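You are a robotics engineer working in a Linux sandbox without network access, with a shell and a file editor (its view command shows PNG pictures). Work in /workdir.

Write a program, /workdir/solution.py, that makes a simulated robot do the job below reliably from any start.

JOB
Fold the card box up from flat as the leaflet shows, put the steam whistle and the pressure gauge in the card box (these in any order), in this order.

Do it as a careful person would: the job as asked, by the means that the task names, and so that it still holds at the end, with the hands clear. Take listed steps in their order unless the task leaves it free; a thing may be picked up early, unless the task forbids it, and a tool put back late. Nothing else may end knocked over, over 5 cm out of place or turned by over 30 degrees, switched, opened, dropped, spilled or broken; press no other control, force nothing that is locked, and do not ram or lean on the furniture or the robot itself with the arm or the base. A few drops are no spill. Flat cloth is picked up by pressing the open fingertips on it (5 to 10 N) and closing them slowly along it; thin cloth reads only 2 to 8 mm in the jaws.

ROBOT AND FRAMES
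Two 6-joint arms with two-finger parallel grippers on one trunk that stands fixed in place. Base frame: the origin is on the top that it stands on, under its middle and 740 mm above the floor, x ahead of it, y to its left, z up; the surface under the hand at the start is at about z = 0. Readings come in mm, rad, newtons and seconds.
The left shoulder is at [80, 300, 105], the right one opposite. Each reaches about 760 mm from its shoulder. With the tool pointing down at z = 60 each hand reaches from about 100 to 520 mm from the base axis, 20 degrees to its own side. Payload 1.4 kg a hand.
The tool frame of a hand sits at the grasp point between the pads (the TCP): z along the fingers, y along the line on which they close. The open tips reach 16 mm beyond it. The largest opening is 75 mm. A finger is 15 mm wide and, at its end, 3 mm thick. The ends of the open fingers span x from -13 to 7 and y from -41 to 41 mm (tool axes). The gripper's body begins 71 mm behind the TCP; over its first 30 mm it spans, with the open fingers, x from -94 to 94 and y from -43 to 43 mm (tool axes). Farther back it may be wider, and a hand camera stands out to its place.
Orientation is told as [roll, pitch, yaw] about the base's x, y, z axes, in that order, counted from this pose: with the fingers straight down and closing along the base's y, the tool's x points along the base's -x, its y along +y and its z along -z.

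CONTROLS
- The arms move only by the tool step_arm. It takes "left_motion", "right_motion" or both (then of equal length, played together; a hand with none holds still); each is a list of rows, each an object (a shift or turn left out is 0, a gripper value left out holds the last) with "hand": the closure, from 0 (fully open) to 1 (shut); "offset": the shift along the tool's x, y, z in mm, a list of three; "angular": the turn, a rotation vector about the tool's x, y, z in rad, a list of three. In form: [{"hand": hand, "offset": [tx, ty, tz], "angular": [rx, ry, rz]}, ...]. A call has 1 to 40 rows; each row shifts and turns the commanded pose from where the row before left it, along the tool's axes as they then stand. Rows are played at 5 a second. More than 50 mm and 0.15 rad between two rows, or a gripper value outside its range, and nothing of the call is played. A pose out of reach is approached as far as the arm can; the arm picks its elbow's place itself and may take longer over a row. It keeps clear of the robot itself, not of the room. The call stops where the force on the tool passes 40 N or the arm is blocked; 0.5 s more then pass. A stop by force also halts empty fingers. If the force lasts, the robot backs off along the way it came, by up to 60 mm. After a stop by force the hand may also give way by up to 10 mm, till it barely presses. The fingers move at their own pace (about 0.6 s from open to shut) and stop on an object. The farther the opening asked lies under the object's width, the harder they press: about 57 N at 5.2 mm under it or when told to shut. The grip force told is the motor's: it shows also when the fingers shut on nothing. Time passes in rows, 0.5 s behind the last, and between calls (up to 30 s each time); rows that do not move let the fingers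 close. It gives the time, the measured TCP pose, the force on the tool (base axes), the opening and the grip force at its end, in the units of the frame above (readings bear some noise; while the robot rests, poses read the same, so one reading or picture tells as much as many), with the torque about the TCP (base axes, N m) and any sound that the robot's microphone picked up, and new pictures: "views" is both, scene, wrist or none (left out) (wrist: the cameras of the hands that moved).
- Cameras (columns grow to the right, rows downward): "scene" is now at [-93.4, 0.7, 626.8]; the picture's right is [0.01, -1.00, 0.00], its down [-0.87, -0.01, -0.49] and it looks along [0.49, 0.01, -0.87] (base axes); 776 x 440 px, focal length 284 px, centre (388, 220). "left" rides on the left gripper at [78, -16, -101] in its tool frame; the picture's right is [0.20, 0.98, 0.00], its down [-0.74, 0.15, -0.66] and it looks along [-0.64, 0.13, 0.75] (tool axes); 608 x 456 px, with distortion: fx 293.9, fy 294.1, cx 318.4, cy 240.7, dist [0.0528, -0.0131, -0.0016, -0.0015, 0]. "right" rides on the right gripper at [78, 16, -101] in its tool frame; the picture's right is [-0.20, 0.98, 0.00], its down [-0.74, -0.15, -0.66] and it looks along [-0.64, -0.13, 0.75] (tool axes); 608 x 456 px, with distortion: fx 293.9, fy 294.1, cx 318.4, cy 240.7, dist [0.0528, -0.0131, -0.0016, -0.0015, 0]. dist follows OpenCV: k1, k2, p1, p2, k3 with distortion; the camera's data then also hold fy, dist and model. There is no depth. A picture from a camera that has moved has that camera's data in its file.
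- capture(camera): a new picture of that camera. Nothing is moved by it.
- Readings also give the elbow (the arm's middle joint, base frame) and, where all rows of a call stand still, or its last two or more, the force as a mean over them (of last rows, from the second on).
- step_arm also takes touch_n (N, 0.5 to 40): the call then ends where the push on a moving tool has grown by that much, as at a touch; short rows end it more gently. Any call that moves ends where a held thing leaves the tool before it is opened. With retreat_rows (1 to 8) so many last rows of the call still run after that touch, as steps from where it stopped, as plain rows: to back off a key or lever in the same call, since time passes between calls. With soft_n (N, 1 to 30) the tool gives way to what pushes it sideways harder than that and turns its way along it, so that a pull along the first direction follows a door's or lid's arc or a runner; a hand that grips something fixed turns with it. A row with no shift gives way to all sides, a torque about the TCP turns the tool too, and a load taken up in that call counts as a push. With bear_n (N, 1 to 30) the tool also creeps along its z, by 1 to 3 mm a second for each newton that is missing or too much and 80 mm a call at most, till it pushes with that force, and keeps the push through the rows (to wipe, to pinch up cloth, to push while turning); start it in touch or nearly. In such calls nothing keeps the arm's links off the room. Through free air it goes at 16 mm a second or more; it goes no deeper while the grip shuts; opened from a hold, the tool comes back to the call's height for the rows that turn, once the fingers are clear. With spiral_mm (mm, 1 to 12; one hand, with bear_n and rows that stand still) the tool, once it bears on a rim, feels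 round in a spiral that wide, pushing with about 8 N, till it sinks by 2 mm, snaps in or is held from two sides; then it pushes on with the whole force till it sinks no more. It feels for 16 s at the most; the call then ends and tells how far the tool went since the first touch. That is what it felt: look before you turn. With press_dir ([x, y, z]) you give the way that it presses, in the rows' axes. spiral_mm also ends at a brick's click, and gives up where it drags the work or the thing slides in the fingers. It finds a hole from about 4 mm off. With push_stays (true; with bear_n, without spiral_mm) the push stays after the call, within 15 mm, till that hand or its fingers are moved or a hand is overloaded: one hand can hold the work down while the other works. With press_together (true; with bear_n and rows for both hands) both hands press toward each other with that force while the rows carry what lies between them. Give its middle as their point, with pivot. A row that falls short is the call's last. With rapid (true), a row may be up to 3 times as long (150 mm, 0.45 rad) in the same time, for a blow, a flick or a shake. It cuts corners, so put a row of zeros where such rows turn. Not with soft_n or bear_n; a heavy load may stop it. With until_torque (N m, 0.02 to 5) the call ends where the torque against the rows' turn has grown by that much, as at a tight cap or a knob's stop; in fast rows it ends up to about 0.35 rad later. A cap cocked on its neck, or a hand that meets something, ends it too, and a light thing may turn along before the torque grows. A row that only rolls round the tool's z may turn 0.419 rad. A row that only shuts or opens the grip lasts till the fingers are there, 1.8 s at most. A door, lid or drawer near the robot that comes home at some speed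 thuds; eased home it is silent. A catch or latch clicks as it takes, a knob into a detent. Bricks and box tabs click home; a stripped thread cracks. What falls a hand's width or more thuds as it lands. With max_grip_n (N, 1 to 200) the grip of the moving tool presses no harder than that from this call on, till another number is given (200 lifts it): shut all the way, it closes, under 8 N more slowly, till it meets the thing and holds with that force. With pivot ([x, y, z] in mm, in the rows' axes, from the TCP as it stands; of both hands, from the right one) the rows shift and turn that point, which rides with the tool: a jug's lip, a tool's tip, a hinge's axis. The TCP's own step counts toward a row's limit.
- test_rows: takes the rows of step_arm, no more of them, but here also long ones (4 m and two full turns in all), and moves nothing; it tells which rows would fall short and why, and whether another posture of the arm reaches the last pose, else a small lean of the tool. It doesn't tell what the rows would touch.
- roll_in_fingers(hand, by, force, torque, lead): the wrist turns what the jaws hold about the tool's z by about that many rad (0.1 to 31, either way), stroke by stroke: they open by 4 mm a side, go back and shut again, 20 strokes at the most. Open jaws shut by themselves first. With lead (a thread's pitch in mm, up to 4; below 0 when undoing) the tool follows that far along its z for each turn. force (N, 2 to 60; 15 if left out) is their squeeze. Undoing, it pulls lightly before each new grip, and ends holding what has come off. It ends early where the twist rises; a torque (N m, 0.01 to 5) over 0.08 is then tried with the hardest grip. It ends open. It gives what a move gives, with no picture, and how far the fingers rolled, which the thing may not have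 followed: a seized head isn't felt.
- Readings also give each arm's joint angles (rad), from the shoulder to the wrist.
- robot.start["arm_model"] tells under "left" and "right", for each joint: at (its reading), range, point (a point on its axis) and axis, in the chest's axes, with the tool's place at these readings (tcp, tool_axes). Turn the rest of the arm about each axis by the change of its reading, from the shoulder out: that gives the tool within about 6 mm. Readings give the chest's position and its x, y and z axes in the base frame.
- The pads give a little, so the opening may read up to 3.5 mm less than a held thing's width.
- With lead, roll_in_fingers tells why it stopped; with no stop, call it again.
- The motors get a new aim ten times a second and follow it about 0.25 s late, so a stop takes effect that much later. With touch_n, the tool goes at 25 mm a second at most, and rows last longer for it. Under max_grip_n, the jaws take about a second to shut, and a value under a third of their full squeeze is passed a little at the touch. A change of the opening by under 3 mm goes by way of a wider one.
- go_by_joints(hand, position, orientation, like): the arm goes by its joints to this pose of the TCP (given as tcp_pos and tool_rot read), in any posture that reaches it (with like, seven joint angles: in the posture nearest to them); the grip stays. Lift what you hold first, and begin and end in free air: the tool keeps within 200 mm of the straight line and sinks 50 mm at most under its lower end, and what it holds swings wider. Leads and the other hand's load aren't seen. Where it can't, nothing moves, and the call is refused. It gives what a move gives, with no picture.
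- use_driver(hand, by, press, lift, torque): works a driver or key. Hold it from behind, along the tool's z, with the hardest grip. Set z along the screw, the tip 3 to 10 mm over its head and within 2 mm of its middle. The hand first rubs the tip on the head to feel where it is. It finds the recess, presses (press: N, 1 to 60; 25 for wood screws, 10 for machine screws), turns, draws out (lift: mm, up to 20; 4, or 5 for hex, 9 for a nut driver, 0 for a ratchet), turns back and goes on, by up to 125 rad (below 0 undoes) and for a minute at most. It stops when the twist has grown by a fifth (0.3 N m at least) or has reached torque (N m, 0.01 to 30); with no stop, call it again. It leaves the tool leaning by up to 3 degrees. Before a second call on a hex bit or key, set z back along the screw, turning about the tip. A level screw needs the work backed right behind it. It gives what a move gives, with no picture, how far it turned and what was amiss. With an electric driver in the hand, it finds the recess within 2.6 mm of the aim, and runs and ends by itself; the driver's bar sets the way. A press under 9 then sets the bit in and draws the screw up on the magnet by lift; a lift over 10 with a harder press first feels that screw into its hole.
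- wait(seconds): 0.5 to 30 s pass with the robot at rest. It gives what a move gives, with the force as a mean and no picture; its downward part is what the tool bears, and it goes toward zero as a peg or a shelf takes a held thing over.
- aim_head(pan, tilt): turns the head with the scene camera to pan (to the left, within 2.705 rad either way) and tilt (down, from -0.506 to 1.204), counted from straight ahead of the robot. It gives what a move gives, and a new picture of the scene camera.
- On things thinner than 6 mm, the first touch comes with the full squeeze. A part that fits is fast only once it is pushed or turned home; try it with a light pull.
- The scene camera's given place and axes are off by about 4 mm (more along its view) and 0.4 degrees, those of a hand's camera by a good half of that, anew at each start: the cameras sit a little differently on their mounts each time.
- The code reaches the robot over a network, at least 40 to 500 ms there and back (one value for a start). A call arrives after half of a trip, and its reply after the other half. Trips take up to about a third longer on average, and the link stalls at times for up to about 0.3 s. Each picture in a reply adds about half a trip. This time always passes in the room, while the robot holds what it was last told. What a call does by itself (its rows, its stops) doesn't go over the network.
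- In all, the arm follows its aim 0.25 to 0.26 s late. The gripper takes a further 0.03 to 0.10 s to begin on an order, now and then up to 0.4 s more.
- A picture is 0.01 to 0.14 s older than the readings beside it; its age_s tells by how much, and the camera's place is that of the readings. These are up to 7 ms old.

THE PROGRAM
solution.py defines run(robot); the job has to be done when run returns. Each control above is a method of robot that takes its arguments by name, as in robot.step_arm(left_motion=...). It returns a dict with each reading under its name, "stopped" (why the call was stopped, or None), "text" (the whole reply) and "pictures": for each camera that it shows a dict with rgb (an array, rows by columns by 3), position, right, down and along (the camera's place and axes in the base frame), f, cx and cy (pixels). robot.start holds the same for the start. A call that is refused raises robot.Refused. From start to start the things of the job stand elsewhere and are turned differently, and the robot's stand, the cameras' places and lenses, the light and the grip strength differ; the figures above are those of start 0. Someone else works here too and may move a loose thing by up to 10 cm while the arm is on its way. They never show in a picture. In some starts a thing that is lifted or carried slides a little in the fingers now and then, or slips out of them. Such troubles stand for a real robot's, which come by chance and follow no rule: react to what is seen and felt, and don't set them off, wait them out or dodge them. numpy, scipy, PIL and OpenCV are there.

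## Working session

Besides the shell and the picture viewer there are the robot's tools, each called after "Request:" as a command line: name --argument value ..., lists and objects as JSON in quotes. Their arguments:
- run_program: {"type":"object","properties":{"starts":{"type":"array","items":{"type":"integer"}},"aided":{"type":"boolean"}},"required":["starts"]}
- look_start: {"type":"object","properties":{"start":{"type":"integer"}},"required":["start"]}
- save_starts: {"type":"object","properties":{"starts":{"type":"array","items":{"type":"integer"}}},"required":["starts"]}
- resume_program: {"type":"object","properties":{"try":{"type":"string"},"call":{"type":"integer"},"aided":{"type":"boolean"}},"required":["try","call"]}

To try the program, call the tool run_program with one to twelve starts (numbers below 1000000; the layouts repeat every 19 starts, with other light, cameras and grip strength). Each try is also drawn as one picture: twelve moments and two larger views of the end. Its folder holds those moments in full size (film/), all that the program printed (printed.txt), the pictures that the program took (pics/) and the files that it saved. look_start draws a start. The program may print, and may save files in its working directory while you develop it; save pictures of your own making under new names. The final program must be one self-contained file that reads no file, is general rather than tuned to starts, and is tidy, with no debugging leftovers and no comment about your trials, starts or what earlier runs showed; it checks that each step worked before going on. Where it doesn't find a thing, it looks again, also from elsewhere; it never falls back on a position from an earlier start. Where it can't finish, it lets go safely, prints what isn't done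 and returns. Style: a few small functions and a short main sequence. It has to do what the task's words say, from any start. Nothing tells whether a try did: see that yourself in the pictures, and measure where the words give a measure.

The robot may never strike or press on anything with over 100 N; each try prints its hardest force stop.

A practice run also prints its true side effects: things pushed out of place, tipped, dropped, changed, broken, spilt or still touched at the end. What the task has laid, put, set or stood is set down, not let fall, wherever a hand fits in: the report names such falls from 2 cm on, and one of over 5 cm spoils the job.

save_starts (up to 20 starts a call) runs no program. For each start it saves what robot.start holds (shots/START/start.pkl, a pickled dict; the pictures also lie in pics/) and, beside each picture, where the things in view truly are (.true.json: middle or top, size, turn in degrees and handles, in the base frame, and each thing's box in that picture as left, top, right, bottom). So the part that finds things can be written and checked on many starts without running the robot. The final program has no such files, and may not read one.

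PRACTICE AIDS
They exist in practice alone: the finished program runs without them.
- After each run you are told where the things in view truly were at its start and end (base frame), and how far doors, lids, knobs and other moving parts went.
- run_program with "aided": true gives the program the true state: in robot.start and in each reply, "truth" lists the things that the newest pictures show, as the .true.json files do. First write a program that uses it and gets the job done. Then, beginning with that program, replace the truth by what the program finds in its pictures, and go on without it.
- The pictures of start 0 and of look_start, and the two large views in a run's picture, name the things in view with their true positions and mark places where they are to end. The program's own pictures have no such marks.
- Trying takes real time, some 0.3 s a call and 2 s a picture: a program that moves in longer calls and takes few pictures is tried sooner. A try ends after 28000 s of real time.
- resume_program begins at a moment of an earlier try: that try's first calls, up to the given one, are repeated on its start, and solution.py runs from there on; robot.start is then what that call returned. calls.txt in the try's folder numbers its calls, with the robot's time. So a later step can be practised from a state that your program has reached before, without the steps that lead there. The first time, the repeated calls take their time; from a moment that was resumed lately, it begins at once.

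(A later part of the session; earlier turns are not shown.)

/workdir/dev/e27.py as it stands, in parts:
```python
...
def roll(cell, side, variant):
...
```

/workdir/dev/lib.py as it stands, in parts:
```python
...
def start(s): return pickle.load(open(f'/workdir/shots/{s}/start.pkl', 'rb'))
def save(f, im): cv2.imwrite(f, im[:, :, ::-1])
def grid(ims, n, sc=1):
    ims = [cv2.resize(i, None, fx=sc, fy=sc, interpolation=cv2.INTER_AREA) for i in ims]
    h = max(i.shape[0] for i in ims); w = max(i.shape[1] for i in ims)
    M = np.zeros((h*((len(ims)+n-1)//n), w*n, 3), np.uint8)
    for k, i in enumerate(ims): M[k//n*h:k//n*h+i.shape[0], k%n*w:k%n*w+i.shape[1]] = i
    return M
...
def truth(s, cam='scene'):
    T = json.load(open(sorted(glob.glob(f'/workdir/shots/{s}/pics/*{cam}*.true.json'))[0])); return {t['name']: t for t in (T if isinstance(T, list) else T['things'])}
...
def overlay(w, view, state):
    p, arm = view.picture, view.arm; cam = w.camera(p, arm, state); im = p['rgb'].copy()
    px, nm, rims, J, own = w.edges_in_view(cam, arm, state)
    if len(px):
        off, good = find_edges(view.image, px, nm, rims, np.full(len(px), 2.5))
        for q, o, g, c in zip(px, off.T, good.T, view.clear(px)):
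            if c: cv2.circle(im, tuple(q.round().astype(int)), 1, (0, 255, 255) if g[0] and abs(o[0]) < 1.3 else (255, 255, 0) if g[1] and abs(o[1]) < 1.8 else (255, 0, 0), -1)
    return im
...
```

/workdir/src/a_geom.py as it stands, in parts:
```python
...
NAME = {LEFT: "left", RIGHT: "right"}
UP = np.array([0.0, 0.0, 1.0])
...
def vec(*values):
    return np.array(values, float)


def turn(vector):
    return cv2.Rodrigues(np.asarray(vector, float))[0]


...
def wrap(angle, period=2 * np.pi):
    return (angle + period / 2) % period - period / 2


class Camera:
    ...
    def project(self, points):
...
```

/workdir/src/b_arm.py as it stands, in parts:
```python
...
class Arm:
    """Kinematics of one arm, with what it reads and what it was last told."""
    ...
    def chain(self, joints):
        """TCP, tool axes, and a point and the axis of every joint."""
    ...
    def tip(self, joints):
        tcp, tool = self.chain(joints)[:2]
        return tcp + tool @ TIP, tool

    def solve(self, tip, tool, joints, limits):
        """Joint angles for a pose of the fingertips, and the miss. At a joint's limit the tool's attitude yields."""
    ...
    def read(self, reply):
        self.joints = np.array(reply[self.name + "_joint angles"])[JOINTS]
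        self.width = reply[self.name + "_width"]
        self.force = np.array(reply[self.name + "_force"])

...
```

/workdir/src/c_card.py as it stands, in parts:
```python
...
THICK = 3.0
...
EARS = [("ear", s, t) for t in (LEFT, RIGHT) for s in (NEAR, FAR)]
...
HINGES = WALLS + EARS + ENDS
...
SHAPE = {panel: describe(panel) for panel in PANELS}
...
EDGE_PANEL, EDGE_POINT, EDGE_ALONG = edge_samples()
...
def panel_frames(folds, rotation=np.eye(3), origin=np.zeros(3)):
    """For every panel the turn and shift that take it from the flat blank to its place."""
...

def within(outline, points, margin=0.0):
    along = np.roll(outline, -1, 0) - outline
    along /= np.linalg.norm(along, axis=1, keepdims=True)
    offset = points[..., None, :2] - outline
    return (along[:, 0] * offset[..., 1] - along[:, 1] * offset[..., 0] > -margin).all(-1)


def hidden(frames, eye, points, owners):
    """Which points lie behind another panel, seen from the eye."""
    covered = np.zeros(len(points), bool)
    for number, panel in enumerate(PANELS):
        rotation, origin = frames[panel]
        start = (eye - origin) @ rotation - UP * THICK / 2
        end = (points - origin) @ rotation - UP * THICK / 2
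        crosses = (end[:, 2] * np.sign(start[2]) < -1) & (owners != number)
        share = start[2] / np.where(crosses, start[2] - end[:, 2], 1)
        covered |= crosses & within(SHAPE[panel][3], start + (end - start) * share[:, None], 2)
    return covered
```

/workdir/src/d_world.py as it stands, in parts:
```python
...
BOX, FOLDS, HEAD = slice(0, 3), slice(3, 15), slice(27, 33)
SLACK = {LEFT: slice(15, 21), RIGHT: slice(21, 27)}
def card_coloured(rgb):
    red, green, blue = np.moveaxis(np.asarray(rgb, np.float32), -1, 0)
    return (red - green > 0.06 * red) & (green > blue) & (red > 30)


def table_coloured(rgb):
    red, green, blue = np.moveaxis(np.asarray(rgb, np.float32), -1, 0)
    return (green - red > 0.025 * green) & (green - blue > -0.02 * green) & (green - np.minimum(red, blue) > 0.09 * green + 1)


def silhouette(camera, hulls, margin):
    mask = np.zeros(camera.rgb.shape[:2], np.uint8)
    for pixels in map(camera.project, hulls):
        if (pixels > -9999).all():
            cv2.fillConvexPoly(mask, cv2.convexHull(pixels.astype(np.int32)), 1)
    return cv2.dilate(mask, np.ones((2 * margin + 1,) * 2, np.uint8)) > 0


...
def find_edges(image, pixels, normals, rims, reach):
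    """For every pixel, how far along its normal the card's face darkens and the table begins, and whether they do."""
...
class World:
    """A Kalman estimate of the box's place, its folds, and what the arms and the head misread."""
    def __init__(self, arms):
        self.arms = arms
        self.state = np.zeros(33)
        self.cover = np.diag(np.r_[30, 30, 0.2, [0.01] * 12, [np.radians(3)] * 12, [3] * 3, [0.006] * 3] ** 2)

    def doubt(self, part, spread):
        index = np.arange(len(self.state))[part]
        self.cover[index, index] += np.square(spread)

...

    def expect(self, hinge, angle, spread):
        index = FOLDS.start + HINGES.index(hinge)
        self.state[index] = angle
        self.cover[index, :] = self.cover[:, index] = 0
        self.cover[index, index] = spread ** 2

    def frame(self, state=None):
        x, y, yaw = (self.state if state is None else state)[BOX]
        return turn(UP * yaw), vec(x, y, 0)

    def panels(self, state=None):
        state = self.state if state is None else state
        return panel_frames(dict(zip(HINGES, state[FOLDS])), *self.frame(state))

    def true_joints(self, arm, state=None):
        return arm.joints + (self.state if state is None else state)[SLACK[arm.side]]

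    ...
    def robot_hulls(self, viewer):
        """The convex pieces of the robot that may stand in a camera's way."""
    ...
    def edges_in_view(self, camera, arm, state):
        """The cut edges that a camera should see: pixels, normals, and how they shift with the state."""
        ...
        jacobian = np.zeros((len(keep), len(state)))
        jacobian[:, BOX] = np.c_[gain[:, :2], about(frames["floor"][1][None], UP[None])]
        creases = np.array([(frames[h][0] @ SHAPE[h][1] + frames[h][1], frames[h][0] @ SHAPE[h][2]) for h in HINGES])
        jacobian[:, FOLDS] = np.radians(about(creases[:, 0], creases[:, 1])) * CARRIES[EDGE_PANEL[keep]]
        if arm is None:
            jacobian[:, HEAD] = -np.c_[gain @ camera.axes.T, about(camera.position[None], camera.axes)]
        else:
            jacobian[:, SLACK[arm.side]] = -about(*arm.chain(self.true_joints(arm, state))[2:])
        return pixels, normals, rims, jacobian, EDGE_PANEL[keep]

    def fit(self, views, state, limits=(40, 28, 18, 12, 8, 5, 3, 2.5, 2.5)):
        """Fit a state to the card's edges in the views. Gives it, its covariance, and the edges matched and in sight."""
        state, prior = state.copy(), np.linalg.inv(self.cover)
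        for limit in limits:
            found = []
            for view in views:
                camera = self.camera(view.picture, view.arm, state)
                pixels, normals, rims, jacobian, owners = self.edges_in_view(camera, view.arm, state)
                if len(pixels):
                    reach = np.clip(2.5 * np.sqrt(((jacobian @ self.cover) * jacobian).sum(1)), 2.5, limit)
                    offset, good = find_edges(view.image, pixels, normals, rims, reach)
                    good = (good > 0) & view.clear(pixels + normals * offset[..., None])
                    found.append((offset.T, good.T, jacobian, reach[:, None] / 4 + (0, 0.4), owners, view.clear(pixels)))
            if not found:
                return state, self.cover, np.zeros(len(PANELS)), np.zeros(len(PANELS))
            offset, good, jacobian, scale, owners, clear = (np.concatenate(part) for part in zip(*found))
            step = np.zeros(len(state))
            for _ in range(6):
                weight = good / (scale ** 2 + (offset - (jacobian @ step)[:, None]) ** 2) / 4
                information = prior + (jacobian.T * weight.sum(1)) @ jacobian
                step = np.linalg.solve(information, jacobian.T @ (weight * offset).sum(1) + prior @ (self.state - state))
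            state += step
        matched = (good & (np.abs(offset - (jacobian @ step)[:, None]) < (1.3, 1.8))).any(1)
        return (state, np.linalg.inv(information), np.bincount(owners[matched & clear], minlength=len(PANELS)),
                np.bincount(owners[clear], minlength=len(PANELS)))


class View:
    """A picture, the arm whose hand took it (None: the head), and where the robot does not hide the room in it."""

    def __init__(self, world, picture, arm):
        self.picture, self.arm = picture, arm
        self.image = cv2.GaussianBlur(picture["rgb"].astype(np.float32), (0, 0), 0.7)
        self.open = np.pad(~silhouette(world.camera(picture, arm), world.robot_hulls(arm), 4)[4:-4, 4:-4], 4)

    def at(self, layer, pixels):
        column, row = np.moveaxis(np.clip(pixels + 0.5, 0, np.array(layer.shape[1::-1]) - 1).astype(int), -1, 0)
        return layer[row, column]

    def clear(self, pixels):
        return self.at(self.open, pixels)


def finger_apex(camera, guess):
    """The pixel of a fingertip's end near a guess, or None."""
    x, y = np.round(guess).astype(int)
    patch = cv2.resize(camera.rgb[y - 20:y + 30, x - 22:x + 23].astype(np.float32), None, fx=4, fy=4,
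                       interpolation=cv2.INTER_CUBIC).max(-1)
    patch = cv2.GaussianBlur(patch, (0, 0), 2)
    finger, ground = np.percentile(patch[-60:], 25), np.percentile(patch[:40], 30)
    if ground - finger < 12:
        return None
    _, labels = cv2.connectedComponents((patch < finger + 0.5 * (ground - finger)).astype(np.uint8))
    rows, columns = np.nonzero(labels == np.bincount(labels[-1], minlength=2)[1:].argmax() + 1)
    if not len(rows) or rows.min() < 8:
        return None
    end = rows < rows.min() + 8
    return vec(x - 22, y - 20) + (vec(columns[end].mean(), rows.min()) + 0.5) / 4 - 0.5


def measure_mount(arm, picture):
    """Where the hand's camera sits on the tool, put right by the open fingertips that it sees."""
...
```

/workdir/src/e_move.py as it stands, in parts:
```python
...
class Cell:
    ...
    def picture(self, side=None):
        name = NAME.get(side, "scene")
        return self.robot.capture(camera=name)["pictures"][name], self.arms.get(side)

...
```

```bash
cd /workdir && python3 - <<'P'
s=open('src/c_card.py').read()
old=s[s.index("def within"):s.index("def hidden")]
new='''def panel_hulls(frames):
    """Points around every panel."""
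    hulls = []
    for panel, (rotation, origin) in frames.items():
        outline = SHAPE[panel][3]
        rim = np.linspace(outline, np.roll(outline, -1, 0), 6, endpoint=False).reshape(-1, 2)
        hulls.append(np.concatenate([rim @ rotation[:, :2].T + origin + z * rotation[:, 2] for z in (0, THICK)]))
    return hulls


def beyond(outline, points):
    """How far points lie outside a convex outline."""
    along = np.roll(outline, -1, 0) - outline
    along /= np.linalg.norm(along, axis=1, keepdims=True)
    offset = points[..., None, :2] - outline
    return (along[:, 1] * offset[..., 0] - along[:, 0] * offset[..., 1]).max(-1)


'''
s=s.replace(old,new).replace("crosses & within(SHAPE[panel][3], start + (end - start) * share[:, None], 2)","crosses & (beyond(SHAPE[panel][3], start + (end - start) * share[:, None]) < 2)")
open('src/c_card.py','w').write(s)

s=open('src/d_world.py').read()
s=s.replace('''        if (pixels > -9999).all():
            cv2.fillConvexPoly(mask, cv2.convexHull(pixels.astype(np.int32)), 1)
''','''        pixels = pixels[pixels[:, 0] > -9999]
        if len(pixels) > 2:
            cv2.fillConvexPoly(mask, cv2.convexHull(pixels.round().astype(np.int32)), 1)
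''')
s=s.replace('''        self.cover = np.diag(np.r_[30, 30, 0.2,''','''        self.cover = np.diag(np.r_[8, 8, 0.05,''')
s=s.replace('''    def expect(self, hinge, angle, spread):
        index = FOLDS.start + HINGES.index(hinge)
        self.state[index] = angle
        self.cover[index, :] = self.cover[:, index] = 0
        self.cover[index, index] = spread ** 2
''','''    def assume(self, part, value, spread):
        self.state[part] = value
        self.cover[part, :] = self.cover[:, part] = 0
        self.doubt(part, spread)

    def expect(self, folds):
        for hinge, angle in folds.items():
            self.assume(FOLDS.start + HINGES.index(hinge), angle, 11 if hinge in EARS else 7)

    def touch(self, arm, height):
        """Take in that an arm's fingertips are at a known height."""
        joints = self.true_joints(arm)
        tip, (_, _, points, axes) = arm.tip(joints)[0], arm.chain(joints)
        gain = np.zeros(len(self.state))
        gain[SLACK[arm.side]] = np.cross(axes, tip - points)[:, 2]
        share = self.cover @ gain / (gain @ self.cover @ gain + 1)
        self.state += share * (height - tip[2])
        self.cover -= np.outer(share, gain @ self.cover)
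''')
s=s.replace('''return pixels, normals, rims, jacobian, EDGE_PANEL[keep]''','''return pixels, normals, rims, jacobian''')
old=s[s.index("    def fit(self"):s.index("class View")]
new='''    def fit(self, views):
        """Fit the state to the card's edges in the views. Gives it, its covariance, and the edges matched and missed."""
        state, prior = self.state.copy(), np.linalg.inv(self.cover)
        for limit in (40, 28, 18, 12, 8, 5, 3, 2.5, 2.5):
            found = []
            for view in views:
                pixels, normals, rims, jacobian = self.edges_in_view(self.camera(view.picture, view.arm, state), view.arm, state)
                if len(pixels):
                    reach = np.clip(2.5 * np.sqrt(((jacobian @ self.cover) * jacobian).sum(1)), 2.5, limit)
                    offset, good = find_edges(view.image, pixels, normals, rims, reach)
                    good = (good > 0) & view.clear(pixels + normals * offset[..., None])
                    found.append((offset.T, good.T, jacobian, reach[:, None] / 4 + (0, 0.4), view.clear(pixels)))
            if not found:
                return self.state, self.cover, 0, 0
            offset, good, jacobian, scale, clear = (np.concatenate(part) for part in zip(*found))
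            step = np.zeros(len(state))
            for _ in range(6):
                weight = good / (scale ** 2 + (offset - (jacobian @ step)[:, None]) ** 2) / 4
                information = prior + (jacobian.T * weight.sum(1)) @ jacobian
                step = np.linalg.solve(information, jacobian.T @ (weight * offset).sum(1) + prior @ (self.state - state))
            state += step
        matched = (good & (np.abs(offset - (jacobian @ step)[:, None]) < (1.3, 1.8))).any(1)
        return state, np.linalg.inv(information), (matched & clear).sum(), (~matched & clear).sum()

    def misfit(self, view, state):
        """The areas where a state has card but the table shows, and where card shows but the state has none."""
        camera, hulls = self.camera(view.picture, view.arm, state), panel_hulls(self.panels(state))
        core = cv2.erode(silhouette(camera, hulls, 0).astype(np.uint8), np.ones((5, 5), np.uint8)) > 0
        pixel = (np.linalg.norm(camera.position - self.frame(state)[1]) / camera.focal[0]) ** 2
        return pixel * vec((core & view.table).sum(), (~silhouette(camera, hulls, 2) & view.card).sum())

    def update(self, views, outcomes=({},)):
        """Adopt the folds among the outcomes that the views bear out best, the first in doubt. Tells whether they do."""
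        before, trials = (self.state, self.cover), []
        for folds in outcomes:
            self.state, self.cover = (part.copy() for part in before)
            self.expect(folds)
            state, cover, matched, missed = self.fit(views)
            bare, stray = np.mean([self.misfit(view, state) for view in views], 0)
            score = matched - missed / 2 - (bare + stray / 2) / 20 + 12 * (not trials)
            trials.append((score, matched >= max(20, 0.6 * missed) and bare < 900, state, cover, matched, missed, bare))
        _, sound, state, cover = max(trials, key=lambda trial: trial[0])[:4]
        self.trials = trials  #DEBUG
        self.state, self.cover = (state, cover) if sound else before
        return sound


'''
s=s.replace(old,new)
old=s[s.index("class View"):s.index("def finger_apex")]
new='''class View:
    """A picture, the arm whose hand took it (None: the head), and where the robot does not hide the room in it."""

    def __init__(self, world, picture, arm):
        self.picture, self.arm, self.camera = picture, arm, world.camera(picture, arm)
        self.image = cv2.GaussianBlur(picture["rgb"].astype(np.float32), (0, 0), 0.7)
        self.open = np.pad(~silhouette(self.camera, world.robot_hulls(arm), 4)[4:-4, 4:-4], 4)
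        self.table, self.card = table_coloured(self.image) & self.open, card_coloured(self.image) & self.open

    def clear(self, pixels):
        column, row = np.moveaxis(np.clip(pixels + 0.5, 0, np.array(self.open.shape[::-1]) - 1).astype(int), -1, 0)
        return self.open[row, column]


'''
s=s.replace(old,new)
open('src/d_world.py','w').write(s)
l=open('dev/lib.py').read().replace("px, nm, rims, J, own =","px, nm, rims, J =")
open('dev/lib.py','w').write(l)
P
cat > src/d_world2.py <<'P'
# ---------------------------------------------------------------- finding things
# A picture is sorted into ground, warm and white, laid out on the table's plane, and matched with a thing's shadow.

WARM, WHITE, AROUND = (-1, 1, -0.2), (-1, -0.3, 1.5), (0.5, -1, -0.7)


def rod(y0, y1, r0, r1, height=14, sides=12):
    around = np.arange(sides) * 2 * np.pi / sides
    return np.array([(r * np.cos(a), y, height + r * np.sin(a)) for y, r in ((y0, r0), (y1, r1)) for a in around])


def drum(radius, z0, z1):
    return np.array([(radius * np.cos(a), radius * np.sin(a), z) for z in (z0, z1) for a in np.arange(20) * np.pi / 10])


class Thing:
    """Convex pieces with their colours, the headings and the width at which it is held, and where it was last seen."""

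    def __init__(self, name, pieces, headings=(), width=0.0, period=2 * np.pi):
        self.name, self.pieces, self.headings, self.width, self.period = name, pieces, headings, width, period
        self.size = max(np.linalg.norm(points, axis=1).max() for points, _ in pieces)
        self.place, self.base = None, 0.0

    def hulls(self, place=None):
        x, y, yaw = self.place if place is None else place
        return [points @ turn(UP * yaw).T + (x, y, self.base) for points, _ in self.pieces]

    def distance(self, points):
        local = (points - (*self.place[:2], self.base)) @ turn(UP * self.place[2])
        return min(np.maximum(piece.min(0) - local, local - piece.max(0)).max(1).min() for piece, _ in self.pieces)


def whistle():
    rods = (44, 58, 7, 7), (32, 44, 16, 16, 14, 6), (26, 32, 9, 9), (-42, 26, 14, 14), (-48, -42, 6, 14), (-58, -48, 4, 4)
    return Thing("steam whistle", [(rod(*sizes), WARM) for sizes in rods], (90, -90), 28, np.pi)


def gauge():
    pieces = [(rod(-44, -24, 6, 6, 8), WARM), (drum(25.5, 0, 23), WARM), (drum(21, 23, 23), WHITE)]
    return Thing("pressure gauge", pieces, (50, -50, 130, -130), 51)


def sort_colours(view, card=(), others=()):
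    """Ground, warm and white layers of a view. Card within the given hulls counts as ground; other things as nothing."""
    hue, saturation, value = np.moveaxis(cv2.cvtColor(view.image / 255, cv2.COLOR_RGB2HSV), -1, 0)
    ground = view.table
    warm = ((hue > 15) & (hue < 66) & (value > 0.1) & ~ground) * np.clip((saturation - 0.17) / 0.16, 0, 1)
    white = (~ground & (value > (np.median(value[ground]) if ground.any() else 0.4)) & (saturation < 0.33)) * (1 - warm)
    on_card = silhouette(view.camera, card, 5) & view.card
    if on_card.sum() > 300:
        on_card &= (hue < np.percentile(hue[on_card], 35) + 5) & (warm > 0.6)
        ground, warm, white = ground | on_card, warm * ~on_card, white * ~on_card
    return (np.stack([ground, warm, white], -1) * (view.open & ~silhouette(view.camera, others, 1))[..., None]).astype(np.float32)


def lay_out(camera, layers, spots):
    return cv2.remap(layers, camera.project(spots).astype(np.float32), None, cv2.INTER_LINEAR)


class Table:
    """A map of how far each spot of the table is from the leaflet, the room's walls and the table's edge."""

    LOW, PITCH = vec(0, -750), 5.0

    def __init__(self):
        x, y = np.meshgrid(np.arange(0, 800, self.PITCH), np.arange(-750, 750, self.PITCH), indexing="ij")
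        self.spots, self.seen, self.distance = np.dstack([x, y, 0 * x]), 0, np.full(x.shape, 500.0)

    def add(self, camera, layers):
        self.seen = self.seen + lay_out(camera, layers, self.spots)
        taken = (self.seen[..., 1:].sum(-1) > self.seen[..., 0]).astype(np.uint8)
        taken = cv2.morphologyEx(taken, cv2.MORPH_CLOSE, np.ones((3, 3), np.uint8))
        taken = cv2.morphologyEx(taken, cv2.MORPH_OPEN, np.ones((15, 15), np.uint8))
        self.distance = np.minimum(cv2.distanceTransform(1 - taken, cv2.DIST_L2, 3) * self.PITCH, 500)

    def room(self, points):
        cells = np.clip((np.asarray(points)[..., :2] - self.LOW) / self.PITCH + 0.5, 0, np.array(self.distance.shape) - 1)
        return self.distance[tuple(np.moveaxis(cells.astype(int), -1, 0))]


def stencil(thing, place, eye, pitch):
    """The weights with which a thing at a place shows on the plane under it, and the pixel of its origin."""
    shadows = [(eye + (hull - eye) * ((thing.base - eye[2]) / (hull[:, 2:] - eye[2])))[:, :2] - place[:2]
               for hull in thing.hulls(place)]
    band = int(round(max(2, 5 / pitch)))
    origin = band + 1 - np.floor(np.concatenate(shadows).min(0) / pitch).astype(int)
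    size = np.ceil(np.concatenate(shadows).max(0) / pitch).astype(int) + origin + band + 2
    weights, body = np.zeros((*size[::-1], 3), np.float32), np.zeros(size[::-1], np.uint8)
    for shadow, (_, colour) in zip(shadows, thing.pieces):
        outline = cv2.convexHull(np.round((shadow / pitch + origin) * 16).astype(np.int32))
        cv2.fillConvexPoly(weights, outline, colour, shift=4)
        cv2.fillConvexPoly(body, outline, 1, shift=4)
    weights[cv2.dilate(body, np.ones((2 * band + 1,) * 2, np.uint8)) > body] = AROUND
    return weights / weights.max(-1).sum(), origin


def match(thing, camera, layers, table, middle, reach, yaws, pitch):
    """The best score, from -1 to 1, and place of a thing within reach of a spot of the table."""
    stencils = [stencil(thing, vec(*middle[:2], yaw), camera.position, pitch) for yaw in yaws]
    margin = max(np.maximum(origin, weights.shape[1::-1] - origin).max() for weights, origin in stencils)
    half = np.ceil(reach / pitch * np.ones(2)).astype(int)
    x, y = np.meshgrid(*(centre + np.arange(-count - margin, count + margin + 1) * pitch for centre, count in zip(middle, half)))
    spots = np.dstack([x, y, 0 * x + thing.base])
    plan, found = lay_out(camera, layers, spots) * (table.room(spots) > 0)[..., None], []
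    for yaw, (weights, origin) in zip(yaws, stencils):
        first, last = margin - origin, margin - origin + 2 * half + weights.shape[1::-1]
        _, score, _, where = cv2.minMaxLoc(cv2.matchTemplate(plan[first[1]:last[1], first[0]:last[0]], weights, cv2.TM_CCORR))
        found.append((score, vec(*middle[:2] + (where - half) * pitch, yaw)))
    return max(found, key=lambda result: result[0])


def locate(thing, camera, layers, table, middle, reach, yaws):
    """Search for a thing, coarsely and then finely. Gives the score and the place."""
    pitch = 6.0 if thing.size > 100 else 3.0
    _, place = match(thing, camera, layers, table, middle, reach, yaws, pitch)
    _, place = match(thing, camera, layers, table, place, 7 * pitch, yaws, pitch * 2 / 3)
    return match(thing, camera, layers, table, place, 2 * pitch, place[2] + np.radians(np.arange(-10, 11, 2)), pitch / 3)


P
cat > /tmp/fd.py <<'P'
exec(open('/workdir/dev/lib.py').read())
import sys
ims=[]
for s in map(int,sys.argv[2:]):
    S=start(s); T=truth(s); arms={k:Arm(S,k) for k in NAME}
    for a in arms.values(): a.read(S); measure_mount(a,S['pictures'][a.name])
    w=World(arms); v=View(w,S['pictures']['scene'],None); cam=v.camera; t0=time.time(); tb=Table()
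    out=f'{s:2d}'
    b=Thing('box',[(h,WARM) for h in panel_hulls(panel_frames({}))]); sc,b.place=locate(b,cam,sort_colours(v),tb,vec(320,0),vec(240,400),np.radians(np.arange(-90,90,10))); t=T['card box']
    w.assume(BOX,b.place,vec(8,8,.05)); ok=w.update([v]); 
    out+=f" box {sc:.2f} {ok} {w.state[0]-t['centre'][0]:.0f},{w.state[1]-t['centre'][1]:.0f},{wrap(np.degrees(w.state[2])-t['yaw']-90,180):.0f}"
    L=sort_colours(v,b.hulls()); tb.add(cam,L)
    foot=min(p[0] for p in tb.spots[(tb.distance==0)&(np.abs(tb.spots[...,1])<200)&(tb.spots[...,0]>200)])
    out+=f' foot {foot}'
    im=np.dstack([(tb.distance==0)*255,np.clip(tb.seen[...,0],0,1)*160,np.clip(tb.seen[...,1:].sum(-1),0,1)*255]).astype(np.uint8)[::-1,::-1]; ims.append(im)
    for th in (whistle(),gauge()):
        sc,th.place=locate(th,cam,L,tb,vec(320,0),vec(240,560),np.radians(np.arange(0,360,10))); t=T.get(th.name)
        c=th.place[:2]+(turn(UP*th.place[2])@vec(0,-9.5*(th.width>30),0))[:2]
        out+=f" | {th.name[-5:]} {sc:.2f} "+(f"{c[0]-t['centre'][0]:.0f},{c[1]-t['centre'][1]:.0f},{wrap(np.degrees(th.place[2])-t['yaw'],360):.0f}" if t else f'{c.round()}')
    print(out, f'{time.time()-t0:.1f}s',flush=True)
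save(sys.argv[1],grid(ims,5))
P
(python3 /tmp/fd.py /tmp/m.png $(seq 0 18) > /tmp/a.txt & python3 /tmp/fd.py /tmp/m2.png $(seq 19 37) > /tmp/b.txt; wait); cat /tmp/a.txt; awk '{print $1,$3,$4,$10,$11,$14,$15}' /tmp/b.txt | paste - -
```

```text
 0 box 0.91 True 4,-0,-1 foot 500.0 | istle 0.82 -3,-1,-1 | gauge 0.71 -4,4,0 4.6s
 1 box 0.95 True -0,-1,0 foot 505.0 | istle 0.86 -2,-1,0 | gauge 0.29 3,-1,0 3.9s
 2 box 0.95 True -2,0,0 foot 505.0 | istle 0.88 3,4,1 | gauge 0.76 5,-1,0 4.1s
 3 box 0.95 True 13,2,0 foot 500.0 | istle 0.72 7,-3,1 | gauge 0.79 10,4,-1 3.7s
 4 box 0.94 True 6,-2,-0 foot 470.0 | istle 0.87 2,-3,179 | gauge 0.74 -3,1,3 3.7s
 5 box 0.96 True 4,-1,0 foot 475.0 | istle 0.86 5,-1,0 | gauge 0.77 11,-4,0 3.8s
 6 box 0.96 True -1,4,0 foot 490.0 | istle 0.15 -6,-8,-168 | gauge 0.70 -7,5,0 4.0s
 7 box 0.97 True -1,-1,0 foot 515.0 | istle 0.19 -14,7,-178 | gauge 0.84 -1,1,1 4.0s
 8 box 0.94 True -4,-2,0 foot 485.0 | istle 0.81 -3,-2,0 | gauge 0.70 -2,-4,2 4.0s
 9 box 0.96 True 2,2,0 foot 400.0 | istle 0.85 9,5,0 | gauge 0.80 6,1,-1 3.8s
10 box 0.96 True -0,4,-0 foot 495.0 | istle 0.85 3,7,0 | gauge 0.78 3,2,-2 4.5s
11 box 0.90 True -10,-3,-0 foot 510.0 | istle 0.69 -8,-4,-1 | gauge 0.67 -6,1,-3 4.8s
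12 box 0.95 True 3,4,0 foot 445.0 | istle 0.83 1,3,-180 | gauge 0.78 -1,6,0 4.8s
13 box 0.95 True -2,-1,0 foot 480.0 | istle 0.64 -4,-2,-1 | gauge 0.82 -6,-0,-1 4.9s
14 box 0.95 True -11,-0,0 foot 435.0 | istle 0.86 -4,3,0 | gauge 0.80 -8,-2,-2 5.1s
15 box 0.96 True 1,0,-1 foot 395.0 | istle 0.80 6,0,1 | gauge 0.80 3,-2,0 4.9s
16 box 0.95 True 7,4,0 foot 410.0 | istle 0.29 186,-56,23 | gauge 0.80 7,6,-1 4.8s
17 box 0.97 True -1,-1,-0 foot 535.0 | istle 0.85 -4,-4,1 | gauge 0.81 -1,-4,-2 4.9s
18 box 0.94 True 4,-1,0 foot 460.0 | istle 0.85 4,-2,0 | gauge 0.79 3,-2,0 4.7s
19 0.95 True 0.83 6,6,1 0.78 6,1,2	20 0.95 True 0.89 -1,-2,0 0.25 5,-7,0
21 0.95 True 0.83 5,3,1 0.54 5,1,-6	22 0.95 True 0.68 -4,-1,-1 0.80 -0,1,3
23 0.96 True 0.84 10,0,-1 0.77 11,-5,1	24 0.95 True 0.86 2,5,0 0.76 4,-0,2
25 0.96 True 0.16 -6,-8,6 0.83 -8,-1,-2	26 0.96 True 0.37 -14,-13,-2 0.71 -6,-1,-1
27 0.96 True 0.82 2,4,2 0.62 4,5,0	28 0.96 True 0.81 -5,3,0 0.77 -3,3,-1
29 0.96 True 0.83 3,2,-180 0.68 4,3,-2	30 0.87 True 0.58 -3,8,-1 0.61 0,12,1
31 0.96 True 0.84 -8,-5,-180 0.77 -8,-2,0	32 0.97 True 0.82 -1,-4,-1 0.80 -1,-3,1
33 0.96 True 0.85 -8,6,0 0.79 -4,6,0	34 0.95 True 0.83 -2,8,1 0.76 3,1,0
35 0.96 True 0.36 200,-60,-1 0.73 -1,1,1	36 0.95 True 0.87 2,2,1 0.80 -0,-7,-2
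37 0.96 True 0.83 1,4,0 0.79 -1,4,0	
```

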